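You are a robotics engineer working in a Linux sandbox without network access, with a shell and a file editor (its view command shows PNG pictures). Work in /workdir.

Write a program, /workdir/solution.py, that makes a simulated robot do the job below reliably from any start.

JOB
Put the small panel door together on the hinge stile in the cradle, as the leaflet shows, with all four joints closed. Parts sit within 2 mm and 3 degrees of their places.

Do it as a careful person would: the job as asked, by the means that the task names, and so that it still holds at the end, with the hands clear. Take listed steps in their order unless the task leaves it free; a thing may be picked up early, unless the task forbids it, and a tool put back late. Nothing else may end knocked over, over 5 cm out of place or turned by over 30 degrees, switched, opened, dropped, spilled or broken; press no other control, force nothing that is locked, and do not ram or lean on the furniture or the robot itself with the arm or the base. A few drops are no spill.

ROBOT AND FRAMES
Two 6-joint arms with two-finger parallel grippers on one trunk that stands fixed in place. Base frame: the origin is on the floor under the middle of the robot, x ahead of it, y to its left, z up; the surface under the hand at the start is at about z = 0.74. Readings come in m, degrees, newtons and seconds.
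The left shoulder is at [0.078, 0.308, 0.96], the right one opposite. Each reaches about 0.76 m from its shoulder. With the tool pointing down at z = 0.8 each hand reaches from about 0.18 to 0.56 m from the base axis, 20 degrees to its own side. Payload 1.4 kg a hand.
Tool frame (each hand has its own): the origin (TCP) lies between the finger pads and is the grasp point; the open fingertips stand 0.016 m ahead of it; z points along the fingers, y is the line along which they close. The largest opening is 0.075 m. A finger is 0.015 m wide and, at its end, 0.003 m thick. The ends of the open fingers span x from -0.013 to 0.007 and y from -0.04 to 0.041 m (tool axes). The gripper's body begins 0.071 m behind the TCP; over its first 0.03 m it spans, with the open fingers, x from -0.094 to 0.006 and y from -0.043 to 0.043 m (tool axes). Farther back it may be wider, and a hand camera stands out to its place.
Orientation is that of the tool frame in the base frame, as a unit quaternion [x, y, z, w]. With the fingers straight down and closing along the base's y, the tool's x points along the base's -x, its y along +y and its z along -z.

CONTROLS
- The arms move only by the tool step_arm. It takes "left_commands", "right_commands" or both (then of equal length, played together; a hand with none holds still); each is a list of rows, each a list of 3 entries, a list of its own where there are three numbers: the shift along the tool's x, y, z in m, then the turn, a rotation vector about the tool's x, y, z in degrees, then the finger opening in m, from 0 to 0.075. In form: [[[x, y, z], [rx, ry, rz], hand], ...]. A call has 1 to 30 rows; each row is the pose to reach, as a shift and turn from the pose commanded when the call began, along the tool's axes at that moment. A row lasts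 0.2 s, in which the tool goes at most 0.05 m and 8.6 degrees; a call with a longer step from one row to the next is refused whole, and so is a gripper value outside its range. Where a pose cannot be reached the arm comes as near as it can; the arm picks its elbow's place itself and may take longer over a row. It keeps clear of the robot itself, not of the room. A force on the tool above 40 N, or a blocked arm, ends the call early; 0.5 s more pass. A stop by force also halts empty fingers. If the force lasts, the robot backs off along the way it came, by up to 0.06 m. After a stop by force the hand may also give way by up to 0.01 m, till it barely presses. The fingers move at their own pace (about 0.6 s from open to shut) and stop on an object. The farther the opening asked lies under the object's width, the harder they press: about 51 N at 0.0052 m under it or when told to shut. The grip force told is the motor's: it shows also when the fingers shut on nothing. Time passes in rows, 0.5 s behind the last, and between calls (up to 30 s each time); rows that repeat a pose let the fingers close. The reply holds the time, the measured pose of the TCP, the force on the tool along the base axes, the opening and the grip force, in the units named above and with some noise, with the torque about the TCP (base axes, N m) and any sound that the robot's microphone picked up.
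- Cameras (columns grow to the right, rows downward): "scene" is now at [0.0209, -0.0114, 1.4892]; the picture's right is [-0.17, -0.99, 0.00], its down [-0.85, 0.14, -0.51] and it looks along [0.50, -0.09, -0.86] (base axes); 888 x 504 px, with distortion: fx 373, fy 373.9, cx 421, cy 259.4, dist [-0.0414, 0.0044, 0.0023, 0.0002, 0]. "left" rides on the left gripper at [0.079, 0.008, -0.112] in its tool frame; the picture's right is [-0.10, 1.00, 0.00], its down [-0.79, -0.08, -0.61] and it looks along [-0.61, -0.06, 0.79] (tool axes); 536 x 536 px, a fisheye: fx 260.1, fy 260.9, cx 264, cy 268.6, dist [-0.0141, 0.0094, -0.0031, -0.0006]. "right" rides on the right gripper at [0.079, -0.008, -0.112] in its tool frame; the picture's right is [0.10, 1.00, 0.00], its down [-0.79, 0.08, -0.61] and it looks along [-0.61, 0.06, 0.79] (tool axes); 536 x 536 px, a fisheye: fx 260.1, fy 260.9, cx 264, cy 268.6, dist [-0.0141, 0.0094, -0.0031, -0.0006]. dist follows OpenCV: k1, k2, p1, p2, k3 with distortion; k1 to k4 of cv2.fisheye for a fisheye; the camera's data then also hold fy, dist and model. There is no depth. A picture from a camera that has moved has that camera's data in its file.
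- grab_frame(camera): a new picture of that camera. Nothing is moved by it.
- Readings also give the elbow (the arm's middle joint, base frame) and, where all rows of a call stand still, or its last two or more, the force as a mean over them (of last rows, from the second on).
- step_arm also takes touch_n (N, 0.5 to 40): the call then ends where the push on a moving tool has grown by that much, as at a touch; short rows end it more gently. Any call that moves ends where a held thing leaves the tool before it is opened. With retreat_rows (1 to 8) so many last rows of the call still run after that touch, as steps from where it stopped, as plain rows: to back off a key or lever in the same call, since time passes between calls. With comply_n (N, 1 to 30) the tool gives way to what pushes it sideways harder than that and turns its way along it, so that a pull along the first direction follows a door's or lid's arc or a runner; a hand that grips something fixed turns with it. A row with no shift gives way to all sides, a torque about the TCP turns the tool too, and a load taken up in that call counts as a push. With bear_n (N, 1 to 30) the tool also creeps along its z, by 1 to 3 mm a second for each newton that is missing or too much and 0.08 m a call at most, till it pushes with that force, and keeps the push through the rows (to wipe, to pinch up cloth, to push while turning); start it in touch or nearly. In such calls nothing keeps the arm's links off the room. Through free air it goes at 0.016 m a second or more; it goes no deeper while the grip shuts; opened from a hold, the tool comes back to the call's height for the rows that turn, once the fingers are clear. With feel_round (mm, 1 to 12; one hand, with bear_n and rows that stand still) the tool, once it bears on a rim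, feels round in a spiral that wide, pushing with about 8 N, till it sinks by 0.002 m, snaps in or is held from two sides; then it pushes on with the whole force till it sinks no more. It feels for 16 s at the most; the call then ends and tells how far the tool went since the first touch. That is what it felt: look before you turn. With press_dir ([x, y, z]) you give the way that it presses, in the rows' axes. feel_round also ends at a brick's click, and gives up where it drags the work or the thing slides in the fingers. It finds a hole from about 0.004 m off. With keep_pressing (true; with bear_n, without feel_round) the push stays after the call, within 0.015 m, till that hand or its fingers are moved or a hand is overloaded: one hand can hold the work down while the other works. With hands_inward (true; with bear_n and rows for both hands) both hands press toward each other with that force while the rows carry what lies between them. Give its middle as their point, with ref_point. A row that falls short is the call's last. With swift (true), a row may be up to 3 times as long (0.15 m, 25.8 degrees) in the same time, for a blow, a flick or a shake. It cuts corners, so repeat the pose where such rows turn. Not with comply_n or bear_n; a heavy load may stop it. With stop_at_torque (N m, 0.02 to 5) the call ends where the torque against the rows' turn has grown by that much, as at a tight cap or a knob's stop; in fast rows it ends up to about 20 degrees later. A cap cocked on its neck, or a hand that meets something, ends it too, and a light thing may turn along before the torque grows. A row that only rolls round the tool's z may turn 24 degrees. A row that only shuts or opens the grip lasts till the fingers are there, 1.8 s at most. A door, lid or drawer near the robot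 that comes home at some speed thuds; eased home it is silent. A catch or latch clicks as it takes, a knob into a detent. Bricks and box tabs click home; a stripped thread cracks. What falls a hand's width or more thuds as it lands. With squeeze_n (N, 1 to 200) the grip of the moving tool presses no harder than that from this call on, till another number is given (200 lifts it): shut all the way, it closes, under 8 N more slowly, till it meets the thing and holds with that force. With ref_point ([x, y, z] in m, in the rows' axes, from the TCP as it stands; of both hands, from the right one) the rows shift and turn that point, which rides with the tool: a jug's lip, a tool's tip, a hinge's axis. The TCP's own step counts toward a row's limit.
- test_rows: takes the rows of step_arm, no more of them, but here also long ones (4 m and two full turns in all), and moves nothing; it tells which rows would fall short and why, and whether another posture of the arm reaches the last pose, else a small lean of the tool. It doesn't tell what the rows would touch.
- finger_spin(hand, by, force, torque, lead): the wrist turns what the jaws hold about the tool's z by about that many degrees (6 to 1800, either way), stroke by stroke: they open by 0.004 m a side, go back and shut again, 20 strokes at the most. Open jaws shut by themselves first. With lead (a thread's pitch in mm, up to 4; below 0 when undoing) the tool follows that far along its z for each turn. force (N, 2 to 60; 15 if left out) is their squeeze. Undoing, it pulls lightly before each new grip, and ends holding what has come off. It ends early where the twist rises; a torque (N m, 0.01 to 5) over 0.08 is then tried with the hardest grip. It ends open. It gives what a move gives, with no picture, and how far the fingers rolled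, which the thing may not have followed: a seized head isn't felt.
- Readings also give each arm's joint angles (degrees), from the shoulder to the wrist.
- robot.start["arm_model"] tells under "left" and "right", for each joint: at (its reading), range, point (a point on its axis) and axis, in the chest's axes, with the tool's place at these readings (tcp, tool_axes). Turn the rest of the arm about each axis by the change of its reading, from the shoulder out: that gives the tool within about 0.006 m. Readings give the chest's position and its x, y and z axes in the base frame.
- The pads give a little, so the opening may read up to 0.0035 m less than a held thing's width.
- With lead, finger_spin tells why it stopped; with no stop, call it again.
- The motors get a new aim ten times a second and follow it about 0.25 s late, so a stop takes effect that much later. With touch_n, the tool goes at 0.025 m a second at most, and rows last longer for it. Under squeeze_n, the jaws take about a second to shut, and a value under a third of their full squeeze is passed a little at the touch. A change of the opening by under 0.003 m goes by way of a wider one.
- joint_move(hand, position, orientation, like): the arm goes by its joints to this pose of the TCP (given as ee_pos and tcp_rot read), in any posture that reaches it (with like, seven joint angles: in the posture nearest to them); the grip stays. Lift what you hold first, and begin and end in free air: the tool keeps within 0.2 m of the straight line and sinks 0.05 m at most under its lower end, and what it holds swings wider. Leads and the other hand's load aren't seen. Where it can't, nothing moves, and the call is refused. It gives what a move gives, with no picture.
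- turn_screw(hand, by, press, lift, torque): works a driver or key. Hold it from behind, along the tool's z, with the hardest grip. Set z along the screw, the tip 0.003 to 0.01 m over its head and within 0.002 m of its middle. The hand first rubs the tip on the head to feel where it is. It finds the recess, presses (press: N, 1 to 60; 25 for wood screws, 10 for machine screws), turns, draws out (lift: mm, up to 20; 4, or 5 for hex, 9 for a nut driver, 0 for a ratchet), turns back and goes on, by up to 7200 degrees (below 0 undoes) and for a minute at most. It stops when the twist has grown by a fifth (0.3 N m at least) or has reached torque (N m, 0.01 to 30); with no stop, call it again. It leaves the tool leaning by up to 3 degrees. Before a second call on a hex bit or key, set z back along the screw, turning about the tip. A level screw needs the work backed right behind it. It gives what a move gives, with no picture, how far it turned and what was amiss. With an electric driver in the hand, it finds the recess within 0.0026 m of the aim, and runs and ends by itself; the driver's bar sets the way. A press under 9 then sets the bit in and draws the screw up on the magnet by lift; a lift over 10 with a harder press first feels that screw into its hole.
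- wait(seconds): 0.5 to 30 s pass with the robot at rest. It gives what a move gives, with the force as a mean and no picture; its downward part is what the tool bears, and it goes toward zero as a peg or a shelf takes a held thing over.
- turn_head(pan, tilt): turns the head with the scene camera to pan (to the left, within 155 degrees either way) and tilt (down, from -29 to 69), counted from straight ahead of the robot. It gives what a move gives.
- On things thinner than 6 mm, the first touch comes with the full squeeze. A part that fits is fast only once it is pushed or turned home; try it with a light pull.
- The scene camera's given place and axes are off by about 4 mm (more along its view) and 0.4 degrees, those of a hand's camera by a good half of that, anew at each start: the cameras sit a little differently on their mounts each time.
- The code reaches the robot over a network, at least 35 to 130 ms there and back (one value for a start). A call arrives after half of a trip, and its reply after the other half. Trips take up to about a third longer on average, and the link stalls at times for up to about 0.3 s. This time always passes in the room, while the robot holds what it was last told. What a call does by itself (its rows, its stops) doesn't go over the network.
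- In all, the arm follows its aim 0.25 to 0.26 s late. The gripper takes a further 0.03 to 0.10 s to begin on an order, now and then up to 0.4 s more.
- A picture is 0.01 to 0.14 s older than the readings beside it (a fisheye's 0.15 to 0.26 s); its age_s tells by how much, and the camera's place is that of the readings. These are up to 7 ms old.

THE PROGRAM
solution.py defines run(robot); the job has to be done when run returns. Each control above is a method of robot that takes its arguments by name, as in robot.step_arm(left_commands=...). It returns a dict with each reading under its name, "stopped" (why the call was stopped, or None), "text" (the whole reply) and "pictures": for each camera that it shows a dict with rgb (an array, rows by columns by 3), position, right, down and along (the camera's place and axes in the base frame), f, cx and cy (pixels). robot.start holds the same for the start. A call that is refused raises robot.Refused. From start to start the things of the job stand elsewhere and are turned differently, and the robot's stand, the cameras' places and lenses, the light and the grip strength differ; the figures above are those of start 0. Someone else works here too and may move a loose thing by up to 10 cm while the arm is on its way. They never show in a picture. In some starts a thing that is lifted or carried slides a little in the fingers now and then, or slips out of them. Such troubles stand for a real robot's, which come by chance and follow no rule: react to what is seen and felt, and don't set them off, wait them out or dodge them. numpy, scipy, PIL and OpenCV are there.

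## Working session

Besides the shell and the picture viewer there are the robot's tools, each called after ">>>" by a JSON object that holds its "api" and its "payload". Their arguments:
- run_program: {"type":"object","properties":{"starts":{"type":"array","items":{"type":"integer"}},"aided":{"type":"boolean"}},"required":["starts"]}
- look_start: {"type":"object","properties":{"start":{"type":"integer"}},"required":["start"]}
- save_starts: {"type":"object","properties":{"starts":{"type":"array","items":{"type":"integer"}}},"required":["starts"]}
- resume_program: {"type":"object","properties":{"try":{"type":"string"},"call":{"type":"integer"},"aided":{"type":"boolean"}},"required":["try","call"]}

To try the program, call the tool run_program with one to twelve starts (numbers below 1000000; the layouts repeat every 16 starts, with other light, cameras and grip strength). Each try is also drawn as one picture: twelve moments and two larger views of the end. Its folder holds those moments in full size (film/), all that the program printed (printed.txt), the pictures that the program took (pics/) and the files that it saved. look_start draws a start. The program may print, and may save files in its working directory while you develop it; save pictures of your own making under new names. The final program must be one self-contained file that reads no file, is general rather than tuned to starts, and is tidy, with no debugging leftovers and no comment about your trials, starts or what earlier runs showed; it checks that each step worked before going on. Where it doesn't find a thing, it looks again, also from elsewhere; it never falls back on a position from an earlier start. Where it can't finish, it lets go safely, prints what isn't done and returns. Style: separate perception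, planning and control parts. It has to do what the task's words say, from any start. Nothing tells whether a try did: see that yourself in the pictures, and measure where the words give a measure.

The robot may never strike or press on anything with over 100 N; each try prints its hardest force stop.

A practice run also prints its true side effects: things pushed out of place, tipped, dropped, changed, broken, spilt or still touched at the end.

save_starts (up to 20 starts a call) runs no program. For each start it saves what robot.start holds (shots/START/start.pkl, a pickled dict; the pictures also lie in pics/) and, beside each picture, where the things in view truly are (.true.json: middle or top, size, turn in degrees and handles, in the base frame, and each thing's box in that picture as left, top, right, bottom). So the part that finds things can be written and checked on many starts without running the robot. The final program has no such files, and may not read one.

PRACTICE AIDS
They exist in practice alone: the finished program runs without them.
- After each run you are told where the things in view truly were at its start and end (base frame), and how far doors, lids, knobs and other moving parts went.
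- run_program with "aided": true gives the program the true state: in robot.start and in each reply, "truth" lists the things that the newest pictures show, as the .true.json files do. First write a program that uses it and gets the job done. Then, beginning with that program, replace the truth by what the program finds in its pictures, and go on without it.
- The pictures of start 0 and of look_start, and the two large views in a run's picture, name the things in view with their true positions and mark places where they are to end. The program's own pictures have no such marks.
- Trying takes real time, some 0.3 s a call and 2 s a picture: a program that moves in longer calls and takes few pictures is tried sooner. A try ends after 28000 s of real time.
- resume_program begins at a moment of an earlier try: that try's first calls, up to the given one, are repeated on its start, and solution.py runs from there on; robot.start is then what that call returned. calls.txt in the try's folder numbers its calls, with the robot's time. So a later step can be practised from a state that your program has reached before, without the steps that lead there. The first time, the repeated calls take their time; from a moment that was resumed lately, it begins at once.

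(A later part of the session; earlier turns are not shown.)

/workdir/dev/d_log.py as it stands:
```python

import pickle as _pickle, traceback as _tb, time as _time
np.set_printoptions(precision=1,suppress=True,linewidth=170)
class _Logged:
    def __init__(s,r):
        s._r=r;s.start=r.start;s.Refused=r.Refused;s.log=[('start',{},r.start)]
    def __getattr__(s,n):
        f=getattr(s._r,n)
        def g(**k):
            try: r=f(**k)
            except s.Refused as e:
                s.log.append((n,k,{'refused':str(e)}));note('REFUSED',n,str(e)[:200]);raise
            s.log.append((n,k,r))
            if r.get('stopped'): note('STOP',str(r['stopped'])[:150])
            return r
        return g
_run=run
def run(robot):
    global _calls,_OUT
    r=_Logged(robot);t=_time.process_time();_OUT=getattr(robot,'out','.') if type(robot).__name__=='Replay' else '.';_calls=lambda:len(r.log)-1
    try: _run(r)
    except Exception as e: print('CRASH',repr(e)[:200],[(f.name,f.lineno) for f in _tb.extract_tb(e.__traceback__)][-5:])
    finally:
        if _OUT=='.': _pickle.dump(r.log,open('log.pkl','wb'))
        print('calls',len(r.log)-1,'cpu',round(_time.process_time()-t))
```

```bash
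cd /workdir/dev; ls; cat build.sh; wc -l p*.py; cat p8z_hands.py
```

```text
bak
build.sh
col.py
d_log.py
d_show.py
doortest.py
dv.py
e.py
e1.py
e10.py
e11.py
e12.py
e2.py
e3.py
e4.py
e5.py
e6.py
e7.py
e8.py
e9.py
ed.py
fits.py
geo.py
kin0.py
layouts.pkl
mklay.py
mont.py
n.sh
ov.py
p1_geo.py
p2_parts.py
p3_robot.py
p4_vision.py
p5_calib.py
p6_survey.py
p6z_sight.py
p7_plan.py
p7z_steps.py
p8_control.py
p8z_hands.py
p9_job.py
plantest.py
probe.py
replay.py
short.py
slidetest.py
slips.py
sliptest.py
stiletest.py
surveytest.py
t.py
t2.py
v.py
vis0.py
#!/bin/bash
# build.sh            -> final solution
# build.sh dev [x.py] -> dev solution: parts + extra files + logging wrapper
cd /workdir/dev
if [ $# -eq 0 ]; then cat $(LC_ALL=C ls p[0-9]*_*.py) | grep -v '#D$' | python -c "import sys;print(sys.stdin.read().rstrip())" > ../solution.py
else shift; cat $(LC_ALL=C ls p[0-9]*_*.py) d_show.py "$@" d_log.py > ../solution.py; fi
python -m py_compile ../solution.py && wc -l ../solution.py; rm -rf ../__pycache__
   116 p1_geo.py
   196 p2_parts.py
   123 p3_robot.py
   322 p4_vision.py
    78 p5_calib.py
   182 p6_survey.py
   149 p6z_sight.py
   170 p7_plan.py
   459 p7z_steps.py
   120 p8_control.py
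   291 p8z_hands.py
   236 p9_job.py
    21 plantest.py
    60 probe.py
  2523 total
# ======================================================================================================
# Control: looking, taking, sliding and fitting
# ======================================================================================================

PARKED = np.array([-55, -12, 115, 72, 90, 0]) * DEG


class Hands:
    """Carries out the steps of a plan with both arms, watching each as it goes."""

    def __init__(self, arms, sight):
        self.arms, self.sight = arms, sight
        self.purpose, self.mishaps = None, []

    def other(self, arm):
        return next(a for a in self.arms.values() if a is not arm)

    def space(self, arm, alone=False):
        other = self.other(arm)
        centres, radii = Space(other.calibration, None, [], other.width, other.load).balls(other.q[None])
        return Space(arm.calibration, self.sight.bench, self.sight.bodies, arm.width, arm.load, None if alone else (centres[0], radii))

    def travel(self, arm, q):
        arm.calibration.correct()
        arm.play([posture + arm.bias for posture in self.space(arm).path(arm.q, q, arm.margin)])

    def park(self, arm):
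        if np.abs(arm.q - PARKED).max() > 5 * DEG:
            self.travel(arm, PARKED)

    def go(self, arm, T):
        """Travels to the true tool pose T and comes to rest there."""
        arm.calibration.correct()
        q = arm.calibration.joints(T)
        if arm.calibration.slack(q) < -1.5:
            raise Trouble(f'the {arm.side} arm cannot reach')
        self.travel(arm, q)
        arm.settle([q])

    def withdraw(self, arm):
        """Draws a hand that is among things straight out."""
        arm.tremble(self.space(arm).way_out(arm.q, 0.02), 4)

    def peek(self, arms, targets, merit, distance, unsure=(), room=0.01):
        """Looks at the target points with whichever of the arms gets the best view of them. Returns the fit."""
        options = []
        for arm in arms:
            arm.calibration.correct()
            options.append((*viewpoint(self.space(arm, True), arm.q, targets, self.sight.bodies, merit, arm.margin + room, distance), arm))
        _, q, arm = max(options, key=lambda option: option[0])
        if q is None:
            raise Trouble('there is no place to look from')
        self.park(self.other(arm))
        self.travel(arm, q)
        arm.settle([q], tries=1)
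        return self.sight.look([arm], unsure)

    def _behold(self, arm, part, unsure=False):
        """Looks at a part that the hand is closing in on, and forgets its place if it is not there."""
        if not self.sight.confirms(part, self.sight.look([arm], [part] * unsure)):
            part.doubtful = True
            raise Trouble(f'the {part.name} is not where it was')

    def _grasp(self, arm, part, grip):
        arm.set_grip(grip.opening)
        arm.calibration.correct()
        askew = grip.askew is not None
        stops = [backed(grip.askew if askew else grip.T, distance) for distance in (0.04, 0.018, 0)]
        way = self.space(arm).way_out(arm.calibration.joints(part.T @ stops[0]), 0.02)
        if len(way) > 2:
            stops.insert(0, inv(part.T) @ arm.calibration.tool(way[-1]))
        self.go(arm, part.T @ stops[0])
        part.cov = part.cov + spread([3, 3, 1], [0.5, 0.5, 2])
        self._behold(arm, part, True)
        for stop in stops[1:]:
            arm.glide(part.T @ stop)
            self._behold(arm, part)
        if apart(arm.tool, part.T @ stops[-1])[0] > 2 * MM:
            arm.glide(part.T @ stops[-1])
        note('before close', difference(arm.tool, part.T @ stops[-1]) / ([MM] * 3 + [DEG] * 3))  #D
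        arm.set_grip(0)
        note('width', arm.width)  #D
        if not -4 * MM < arm.width - grip.width < (12 if askew else 2) * MM:
            arm.set_grip(grip.opening)
            part.doubtful = True
            raise Trouble(f'the {arm.side} hand did not get hold of the {part.name}')
        self.sight.bodies.remove(part)
        part.anchor = None
        arm.load, arm.girth = part.at(inv(grip.T) if askew else inv(arm.tool) @ part.T), grip.width

    def _let_go(self, arm, opening):
        arm.load = None
        arm.set_grip(opening)
        arm.tremble(arm.line(backed(arm.tool, 0.04)), 0)

    def check_load(self, arm, eyes=None):
        """Measures how a part sits in the hand, searching more widely if it is not seen where it was."""
        for doubt in (spread(3, 3), spread(8, 8), spread(15, 18)):
            T, arm.load.cov = arm.load.T, doubt
            self.sight.look(eyes or [arm])
            if not arm.load.doubtful:
                return
            arm.load.T = T
        raise Trouble(f'the {arm.load.name} is not as it should be in the hand')

    def set_down_here(self, arm):
        """Lowers the held part straight onto whatever is under it and lets go."""
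        drops = np.array([raised(arm.tool, -drop) for drop in np.arange(0, 0.3, 3 * MM)])
        q, room, gap = self.space(arm).rate(drops)
        way = q[:max(1, np.cumprod((room > 0) & (gap > min(gap[0], 0) - MM)).sum())]
        arm.tremble(way, 2)
        self._let_go(arm, arm.girth + 0.02)

    def follow(self, part, steps):
        """Does the steps; the side and tool pose at which one goes wrong are kept, so that the next plan tries another."""
        try:
            for action, *details in steps:
                getattr(self, action)(part, *details)
        except Trouble:
            self.mishaps.append(self.purpose)
            raise

    def take(self, part, side, grip, rise):
        arm, self.purpose = self.arms[side], (side, part.T @ grip.T)
        self.park(self.other(arm))
        self._grasp(arm, part, grip)
        T0 = arm.load.T  #D
        arm.tremble(arm.line(raised(arm.tool, rise), 4 * MM), 6)
        self.check_load(arm)
        note('in hand', difference(arm.load.T, T0) / ([MM] * 3 + [DEG] * 3), tru(self, arm.held))  #D

    def hand_over(self, part, side, T, grip):
        giver, taker = self.arms[side], self.other(self.arms[side])
        self.go(giver, T @ inv(giver.load.T))
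        self.check_load(giver)
        part.T, part.cov, load, giver.load = giver.held.T, spread(4, 1.5), giver.load, None
        self.sight.bodies.append(part)
        try:
            self._grasp(taker, part, grip)
        except Trouble:
            self.sight.bodies.remove(part)
            giver.load = load
            raise
        self._let_go(giver, giver.girth + 0.028)
        self.check_load(taker)
        self.park(giver)

    def drag(self, part, side, way, width):
        arm, planned, self.purpose = self.arms[side], part.T, (side, way[0])
        self.park(self.other(arm))
        arm.set_grip(width)
        self.go(arm, raised(way[0], 0.02))
        part.cov = part.cov + spread([3, 3, 1], [0.5, 0.5, 2])
        self._behold(arm, part, True)
        way = way + pose(np.zeros((3, 3)), (part.T - planned)[:3, 3] * [1, 1, 0]) * [[1], [1], [1], [0]]
        arm.glide(raised(way[0], 3 * MM))
        tips = apply(way[0], 0.016 * UP)
        arm.tremble(arm.line(way[0]), 4, arm.effort(-5 * UP, tips))
        start, shares = arm.tool, np.linspace(0, 1, 2 + int(np.dot(apart(*way[:2]), [1 / (6 * MM), 1 / (3 * DEG)])))[1:]
        trail = arm.calibration.joints(np.array([blend(a, b, s) for a, b in zip(way, way[1:]) for s in shares]))
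        arm.tremble([q + arm.effort(-5 * UP, apply(arm.calibration.tool(q), 0.016 * UP), q) for q in trail], 3)
        move = difference(arm.tool @ inv(start) @ part.T, part.T) * 0.9
        part.T, part.cov = nudged(part.T, move * [1, 1, 0, 0, 0, 1]), spread([10, 10, 0.5], [0.5, 0.5, 10])
        arm.tremble(arm.line(raised(arm.tool, 0.02)), 6)
        self._behold(arm, part, True)

    def _watcher(self, arm, seat):
        """Puts the other hand's camera where it sees the part's feet across the holding hand's line of sight."""
        watcher = self.other(arm)
        watcher.calibration.correct()
        feet = seat.feet + max(seat.top - 0.012, 0) * UP
        spot = feet.mean(0)
        targets = (feet[:, None] + np.array(list(itertools.product((-1, 1), repeat=3))) * 0.02).reshape(-1, 3)
        own = unit((arm.calibration.camera(arm.q)[:3, 3] - spot) * [1, 1, 0])
        way = arm.calibration.joints(np.array([raised(arm.tool, -drop) for drop in np.linspace(0, seat.top + 0.01, 4)] + [backed(arm.tool, 0.04)]))
        centres, radii = self.space(arm).balls(way[np.isfinite(way).all(1)])
        space = self.space(watcher)
        space.other = np.vstack(centres), np.tile(radii, len(centres))

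        def merit(eyes):
            sight = directions(eyes - spot)
            return 4 * np.minimum(np.abs(np.cross(sight, own)[:, 2]), 0.75) - 12 * np.linalg.norm(eyes - spot, axis=1)

        hiders = self.sight.bodies + [Body('hand', HAND_BLOCKS, raised(arm.tool, -0.012))]
        q = viewpoint(space, watcher.q, targets, hiders, merit, 0.025, (0.12, 0.25))[1]
        if q is None:
            return []
        self.travel(watcher, q)
        watcher.settle([q], tries=1)
        note('watcher', (watcher.calibration.camera(q)[:3, 3] - spot) @ seat.axes / MM, 'own', own @ seat.axes)  #D
        return [watcher]

    def fit(self, part, side, seat, goal, short, opening):
        """Lowers the held part into a seat, station by station, lets go short of it by so much and backs away."""
        arm, sight = self.arms[side], self.sight
        self.purpose = side, goal @ inv(arm.load.T)
        hand = (goal @ inv(arm.load.T) @ pose(None, -0.1 * UP))[:3, 3]
        far_first = 1 if seat.entered or np.argmax(np.linalg.norm(seat.feet - hand, axis=1)) == 0 else -1
        stations = [np.outer(np.maximum(heights[::far_first], short), UP) for heights in seat.heights]

        def tool_at(offsets):
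            return seat.pose(goal, offsets) @ inv(arm.load.T)

        def measure():
            sight.look(eyes)
            if arm.load.doubtful:
                self.check_load(arm, eyes)
            offsets = seat.offsets(arm.held.T)
            note('    feet', (offsets / MM).ravel(), 'tilt', rotvec(inv(goal) @ arm.held.T) / DEG, 'F', arm.force, tru(self, arm.held))  #D
            return offsets

        def line_up(offsets, tries):
            for _ in range(tries):
                arm.glide(tool_at(offsets))
                if np.abs(measure() - offsets)[:, :2].max() < 0.9 * MM:
                    break

        def feel_for_way(station, now, attempt):
            """Rubs the feet that are stuck to and fro under a light push, across the seat or along it."""
            stuck, across = now - station[:, 2] > 3 * MM, attempt % 2 == 0
            resting, push = np.outer(np.maximum(station[:, 2], now - 1.5 * MM), UP), 1.5 + 0.3 * attempt
            sideways, spot = (EY if across else EX) * seat.snug, (seat.feet + np.outer(now, UP))[stuck].mean(0)
            swing, sway = np.outer(stuck | (not across), sideways) * (2.5 + 0.4 * attempt) * MM, np.sin(np.linspace(0, 4 * np.pi, 21))
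            way = arm.calibration.joints(np.array([tool_at(resting + s * swing) for s in sway]))
            way += np.outer(sway, arm.effort(min(0.12 * attempt, 0.45) * push * seat.axes @ sideways, spot))
            arm.tremble(way, 2, arm.effort(-push * UP, spot))
            note('  jiggled', attempt, (seat.offsets(arm.held.T) / MM).ravel())  #D

        def lower(station):
            """Returns whether the part got down to the station without straying from the seat."""
            note('  station', station[:, 2] / MM)  #D
            for attempt in range(7):
                arm.tremble(arm.line(tool_at(station - 2 * MM * UP * (not seat.snug)), 2.5 * MM), 6)
                offsets = measure()
                now, astray = offsets[:, 2], np.abs(offsets[:, :2]).max() * seat.snug
                if (now - station[:, 2]).max() < (3 if len(eyes) == 2 and attempt < 5 else 5.5 if attempt or not seat.snug else 3) * MM:
                    return astray < 9 * MM
                if astray > (9 if attempt < 2 else 4.5) * MM or attempt == 6:
                    return False
                if attempt % 3 == 2 and seat.snug:
                    arm.tremble(arm.line(tool_at(np.outer(now + 4 * MM, UP))), 8)
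                    measure()
                feel_for_way(station, now, attempt)

        if not seat.entered:
            approach = max((0.002, 0.007, 0.012, 0.018, 0.025, 0.035), key=lambda rise: min(arm.calibration.room(raised(tool_at(stations[0]), rise)), 2) + rise)
            self.go(arm, raised(tool_at(stations[0]), approach))
        eyes = [arm] + (self._watcher(arm, seat) if seat.snug else [])
        arm.load.cov = spread(3, 3)
        measure()
        if seat.snug and arm.load.groove < -1:
            raise Trouble(f'the groove of the {part.name} faces the wrong way')
        for _ in range(3):
            line_up(stations[0], 4 * (seat.snug and not seat.entered))
            checkpoint(self, 'hover_' + part.name[0] + part.name[-1])  #D
            if all(lower(station) for station, above in zip(stations[1:], stations) if (station != above).any()):
                break
            note('  AGAIN')  #D
            arm.tremble(arm.line(raised(arm.tool, (stations[0] - seat.offsets(arm.held.T))[:, 2].max()), 3 * MM), 4)
            measure()
        else:
            arm.load.groove = min(arm.load.groove, 0.5)
            raise Trouble(f'the {part.name} does not go in')
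        part.groove = arm.load.groove
        part.T, part.cov = goal, spread([0.6, 0.6, 0.6 + 0.2 * short / MM], 0.4) if seat.snug else spread([2, 2, 0.3], [0.3, 0.3, 2])
        sight.bodies.append(part)
        self._let_go(arm, opening)
        arm.settle([arm.aim - arm.bias], tries=1)
        seen = sight.confirms(part, sight.look(eyes, [part]))
        note('placed', (seat.offsets(part.T) / MM).ravel(), tru(self, part))  #D
        if not seen:
            part.doubtful = True
            raise Trouble(f'the {part.name} is not where it was put')
        part.anchor = (spread([1, 1, 0.6], [1, 1, 0.7], goal), goal) if seat.snug and seat.holds(part.T) else None

    def press(self, side, T, force):
        """Pushes straight down with the shut fingertips, which touch at the tool pose T."""
        arm = self.arms[side]
        self.park(self.other(arm))
        arm.set_grip(0)
        self.go(arm, raised(T, 0.025))
        self.sight.look([arm])
        arm.glide(raised(T, 4 * MM))
        way, tips = arm.line(T), apply(T, 0.016 * UP)
        for share in (0.3, 0.65, 1, 0.5, 0):
            arm.tremble(way, 3, arm.effort(-share * force * UP, tips))
            note('  press', share, difference(arm.tool, T)[:3] / MM, arm.force)  #D
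            way = way[-1:]
        arm.tremble(arm.line(raised(T, 0.025)), 0)
```

```bash
cd /workdir/dev; cat p9_job.py
```

```text
# ======================================================================================================
# The job
# ======================================================================================================

class Job:
    """Decides what to do next from what is seen, until the door is together."""

    HEAD_POSES = [(0, 56), (25, 52), (-25, 52), (0, 66), (0, 42)]
    ROUNDS, SETBACKS = 60, 20
    CLOSED, SURE = 1.3 * MM, 3.0

    def __init__(self, robot):
        self.robot, self.arms = robot, {side: Arm(robot, side) for side in SIDES}
        self.sight = Sight(robot, self.arms)
        self.hands, self.head, self.retries = Hands(self.arms, self.sight), None, 0
        globals()['JOB'] = self  #D

    def survey(self):
        """Finds all things, from the head if it can, else with the hands' cameras."""
        sight, free = self.sight, [arm for arm in self.arms.values() if not arm.load]
        for arm in free:
            self.hands.park(arm)
        for head in self.HEAD_POSES:
            if head != self.head:
                self.robot.turn_head(pan=head[0], tilt=head[1])
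                self.head = head
            sight.take_stock([sight.overview()])
            if not sight.missing():
                return
        if sight.named('cradle') and len(free) == 2:
            for spot in itertools.product((0.62, 0.4), (0, 0.25, -0.25), [TABLE_Z]):
                area = spot + np.array(list(itertools.product((-0.1, 0.1), (-0.1, 0.1), [0])))
                with contextlib.suppress(Trouble):
                    sight.take_stock(self.hands.peek(free, area, lambda eyes: 4 * directions(eyes - spot)[:, 2], (0.25, 0.35), room=0.08).views)
                if not sight.missing():
                    return
        raise Trouble(f'cannot find the {" and the ".join(sight.missing())}')

    def calibrate(self, arm):
        """Looks at the cradle from three sides to learn how the arm differs from its readings."""
        cradle, s = self.sight.named('cradle'), SIDES[arm.side]
        for direction in ([-1, 0.5 * s, 2.5], [-0.3, 1.2 * s, 1], [-1, -0.1 * s, 0.6]):
            self.hands.peek([arm], cradle.corners, lambda eyes: 4 * directions(eyes - cradle.T[:3, 3]) @ unit(direction), (0.2, 0.33))

    def find_anew(self, part):
        """Looks at the spot from two sides and finds the part's pose afresh."""
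        middle, views = part.T[:3, 3], [self.sight.scene]
        for side in (1, -1):
            slant = unit(UP + 0.8 * side * unit(np.cross(UP, part.T[:3, part.shape.bounds[1].argmax()]) + 1e-3 * EX))
            fit = self.hands.peek(self.arms.values(), part.corners, lambda eyes: 4 * directions(eyes - middle) @ slant, (0.17, 0.26), room=0.03)
            views = fit.views + views
        found = self.sight.discover(part.name, views, (middle, 0.12))
        if found is None:
            raise Trouble(f'the {part.name} was lost from sight')
        found.doubtful = False
        return found

    def find_groove(self, part):
        """Looks at a part's narrow faces until it is clear which is grooved. Returns whether it lies as it was thought to."""
        for face in (1, -1) * (part.shape in GROOVE_AXES):
            normal, middle = face * part.groove_frame[:3, 0], apply(part.groove_frame, 0.0235 * face * EX)
            if normal[2] > -0.5 and abs(part.groove) < self.SURE:
                targets = apply(part.groove_frame, [(0.0235 * face, 0, z) for z in np.linspace(-0.05, 0.05, 9)])
                fit = self.hands.peek(self.arms.values(), targets, lambda eyes: 0.9 * (eyes - middle) @ normal / ((eyes - middle) ** 2).sum(1),
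                                      (0.11, 0.2), [part])
                if not self.sight.confirms(part, fit):
                    return False
        return True

    def inspect(self, part):
        """Looks closely at a loose part until its stance and its grooved side are clear."""
        try:
            if part.doubtful or not self.find_groove(part):
                part = self.find_anew(part)
                self.find_groove(part)
        except Trouble:
            self.sight.forget(part.name)
            raise
        part.face_groove()
        if part.shape is not PANEL: note('groove', part.name, round(part.groove, 1), 'true', true_groove(self, part))  #D

    def next_task(self):
        """The parts that may go in next, their seats, and the later parts that are in the door too early, topmost first."""
        cradle, task, above = self.sight.named('cradle').T, ([], [], {}), {}
        for shape, ends in ((STILE, (0,)), (PANEL, (0,)), (RAIL, (-1, 1))):
            loose, seats, entered = [body for body in self.sight.bodies + self.sight.loads() if body.shape is shape], [], {}
            for seat in (Seat.in_door(shape, cradle, end) for end in ends):
                part = next((part for part in loose if part in self.sight.bodies and seat.holds(part.T, seat.top - 8 * MM)), None)
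                if part:
                    loose.remove(part)
                    entered[part] = seat
                else:
                    seats.append(seat)
            proud = [part for part, seat in entered.items() if shape is not STILE and not seat.holds(part.T)]
            if proud and not above and not self.sight.loads():
                task = proud[:1], [entered[proud[0]].rest_of_way(proud[0].T)], {}
            elif seats:
                task = loose, seats, above
            above = {**above, **entered}
        return task

    def calibrations(self):
        for arm in self.arms.values():
            arm.calibration.correct()
        return {side: arm.calibration for side, arm in self.arms.items()}

    def planner(self, part, seats):
        holder = next(((arm.side, Grip(inv(arm.load.T), arm.girth, 0)) for arm in self.arms.values() if arm.load), None)
        return Planner(self.calibrations(), self.sight.bench, self.sight.besides(part), part, seats, holder, self.hands.mishaps)

    def close_joints(self):
        """Measures how high each end of the plain stile stands over its place, and presses it home where it is proud."""
        stile, cradle = self.sight.named('stile'), self.sight.named('cradle')
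        seat, middle = Seat.in_door(STILE, cradle.T), apply(cradle.T, 0.06 * UP)
        targets, front = apply(cradle.T, list(itertools.product((-0.14, 0.14), [-0.01], (-0.02, 0.15)))), unit(0.35 * UP - cradle.T[:3, 1])
        for force in (8, 12, 16, 20, 0):
            stile.cov = spread([8, 4, 12], [4, 7, 3], cradle.T) if stile.doubtful else spread([1.5, 1.5, 3], 1.2)
            fit = self.hands.peek(self.arms.values(), targets, lambda eyes: 5 * directions(eyes - middle) @ front, (0.18, 0.26), [stile])
            heights = seat.offsets(stile.T)[:, 2]
            note('JOINTS', heights / MM, fit.support(stile), tru(self.hands, stile))  #D
            stile.doubtful = not self.sight.confirms(stile, fit)
            if stile.doubtful or not seat.holds(stile.T, seat.top - 8 * MM):
                raise Trouble('the stile is not seen in its place on top of the door')
            if heights.max() < self.CLOSED:
                return
            if force:
                spot = apply(stile.T @ inv(seat.nearest(stile.T)) @ seat.home, [0.09 * (2 * heights.argmax() - 1), 0, 0.0225])
                self.hands.press(*pressing(self.calibrations(), self.sight.bench, self.sight.bodies, spot), force)
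        raise Trouble(f'a joint is still open by {heights.max() / MM:.1f} mm')

    def put_down(self, part, rise=RISE):
        steps = self.planner(part, []).put_down(rise)
        if not steps:
            raise Trouble(f'there is no place to put the {part.name} down')
        self.hands.follow(part, steps)

    def advance(self):
        """Brings one part to its place, or a step nearer to it. Returns whether the door is together."""
        self.survey()
        for arm in reversed(self.arms.values()):
            if len(arm.calibration.postures) < 2 and not self.sight.loads():
                self.calibrate(arm)
        for part in self.sight.bodies + [arm.load for arm in self.arms.values() if arm.load]:
            part.face_groove()
        held = next(iter(self.sight.loads()), None)
        parts, seats, in_the_way = self.next_task()
        if parts and not held and not seats[0].entered:
            for part in parts:
                self.inspect(part)
            parts, seats, in_the_way = self.next_task()
        if not parts and not held:
            self.close_joints()
            return True
        if held:
            self.retries += 1
            wanted = self.retries % 3 and not in_the_way and any(part.name == held.name for part in parts)
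            steps = wanted and self.planner(held, seats).plan().steps
            note('HOLDING', held.name, bool(steps))  #D
            self.hands.follow(held, steps) if steps else self.put_down(held)
            return False
        self.retries = 0
        for part, seat in in_the_way.items():
            note('TAKING OUT', part.name)  #D
            self.put_down(part, seat.top + 5 * MM)
            return False
        parts = [part for part in parts if not lies_under(part, self.sight.besides(part))] or parts
        plans = [(self.planner(part, seats).plan(), part) for part in parts]
        plans = [(plan, part) for plan, part in plans if plan.steps]
        if not plans:
            parts[0].doubtful = True
            raise Trouble(f'found no way to bring the {parts[0].name} to its place')
        plan, part = min(plans, key=lambda option: option[0].merit)
        note('PLAN', part.name, say(plan, part, self.sight.named('cradle').T))  #D
        self.hands.follow(part, plan.steps)
        checkpoint(self, f'done{_calls()}')  #D
        return False

    def recover(self):
        """Gets the hands clear after a step went wrong."""
        for arm in sorted(self.arms.values(), key=lambda arm: bool(arm.load)):
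            arm.synchronise()
            with contextlib.suppress(Trouble, self.robot.Refused):
                self.hands.withdraw(arm)
                if arm.load:
                    self.hands.check_load(arm)

    def attempt(self):
        """Works on until the door is together or too much has gone wrong. Returns whether it is together."""
        setbacks = 0
        for _ in range(self.ROUNDS):
            try:
                if self.advance():
                    return True
            except (Trouble, self.robot.Refused) as trouble:
                note('TROUBLE', trouble)  #D
                print(f'Setback: {trouble}.')
                self.recover()
                setbacks += 1
                if setbacks > 7: return False  #D
                if setbacks > self.SETBACKS:
                    break
        return False

    def retire(self):
        """Leaves whatever is still in a hand on the bench, and takes the hands away."""
        for load in self.sight.loads():
            try:
                self.put_down(load)
            except (Trouble, self.robot.Refused):
                self.recover()
        for arm in self.arms.values():
            with contextlib.suppress(Trouble, self.robot.Refused):
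                if arm.load:
                    self.hands.set_down_here(arm)
                self.hands.park(arm)

    def left_undone(self):
        if not self.sight.named('cradle'):
            return 'the cradle was not found, so nothing is fitted'
        seats = [Seat.in_door(shape, self.sight.named('cradle').T, end) for shape, end in ((RAIL, -1), (RAIL, 1), (PANEL, 0), (STILE, 0))]
        loose = [name for name in ('rail 1', 'rail 2', 'panel', 'stile')
                 if not (part := self.sight.named(name)) or not any(seat.holds(part.T) for seat in seats)]
        return f'not in place: {", ".join(loose)}' if loose else 'the joints were not seen to be closed'

    def work(self):
        for arm in self.arms.values():
            arm.synchronise()
            with contextlib.suppress(Trouble, self.robot.Refused):
                arm.play([PARKED])
        done = self.attempt()
        self.retire()
        print('The door is together and its joints are closed.' if done else f'The door is not finished; {self.left_undone()}.')


def run(robot):
    Job(robot).work()
```

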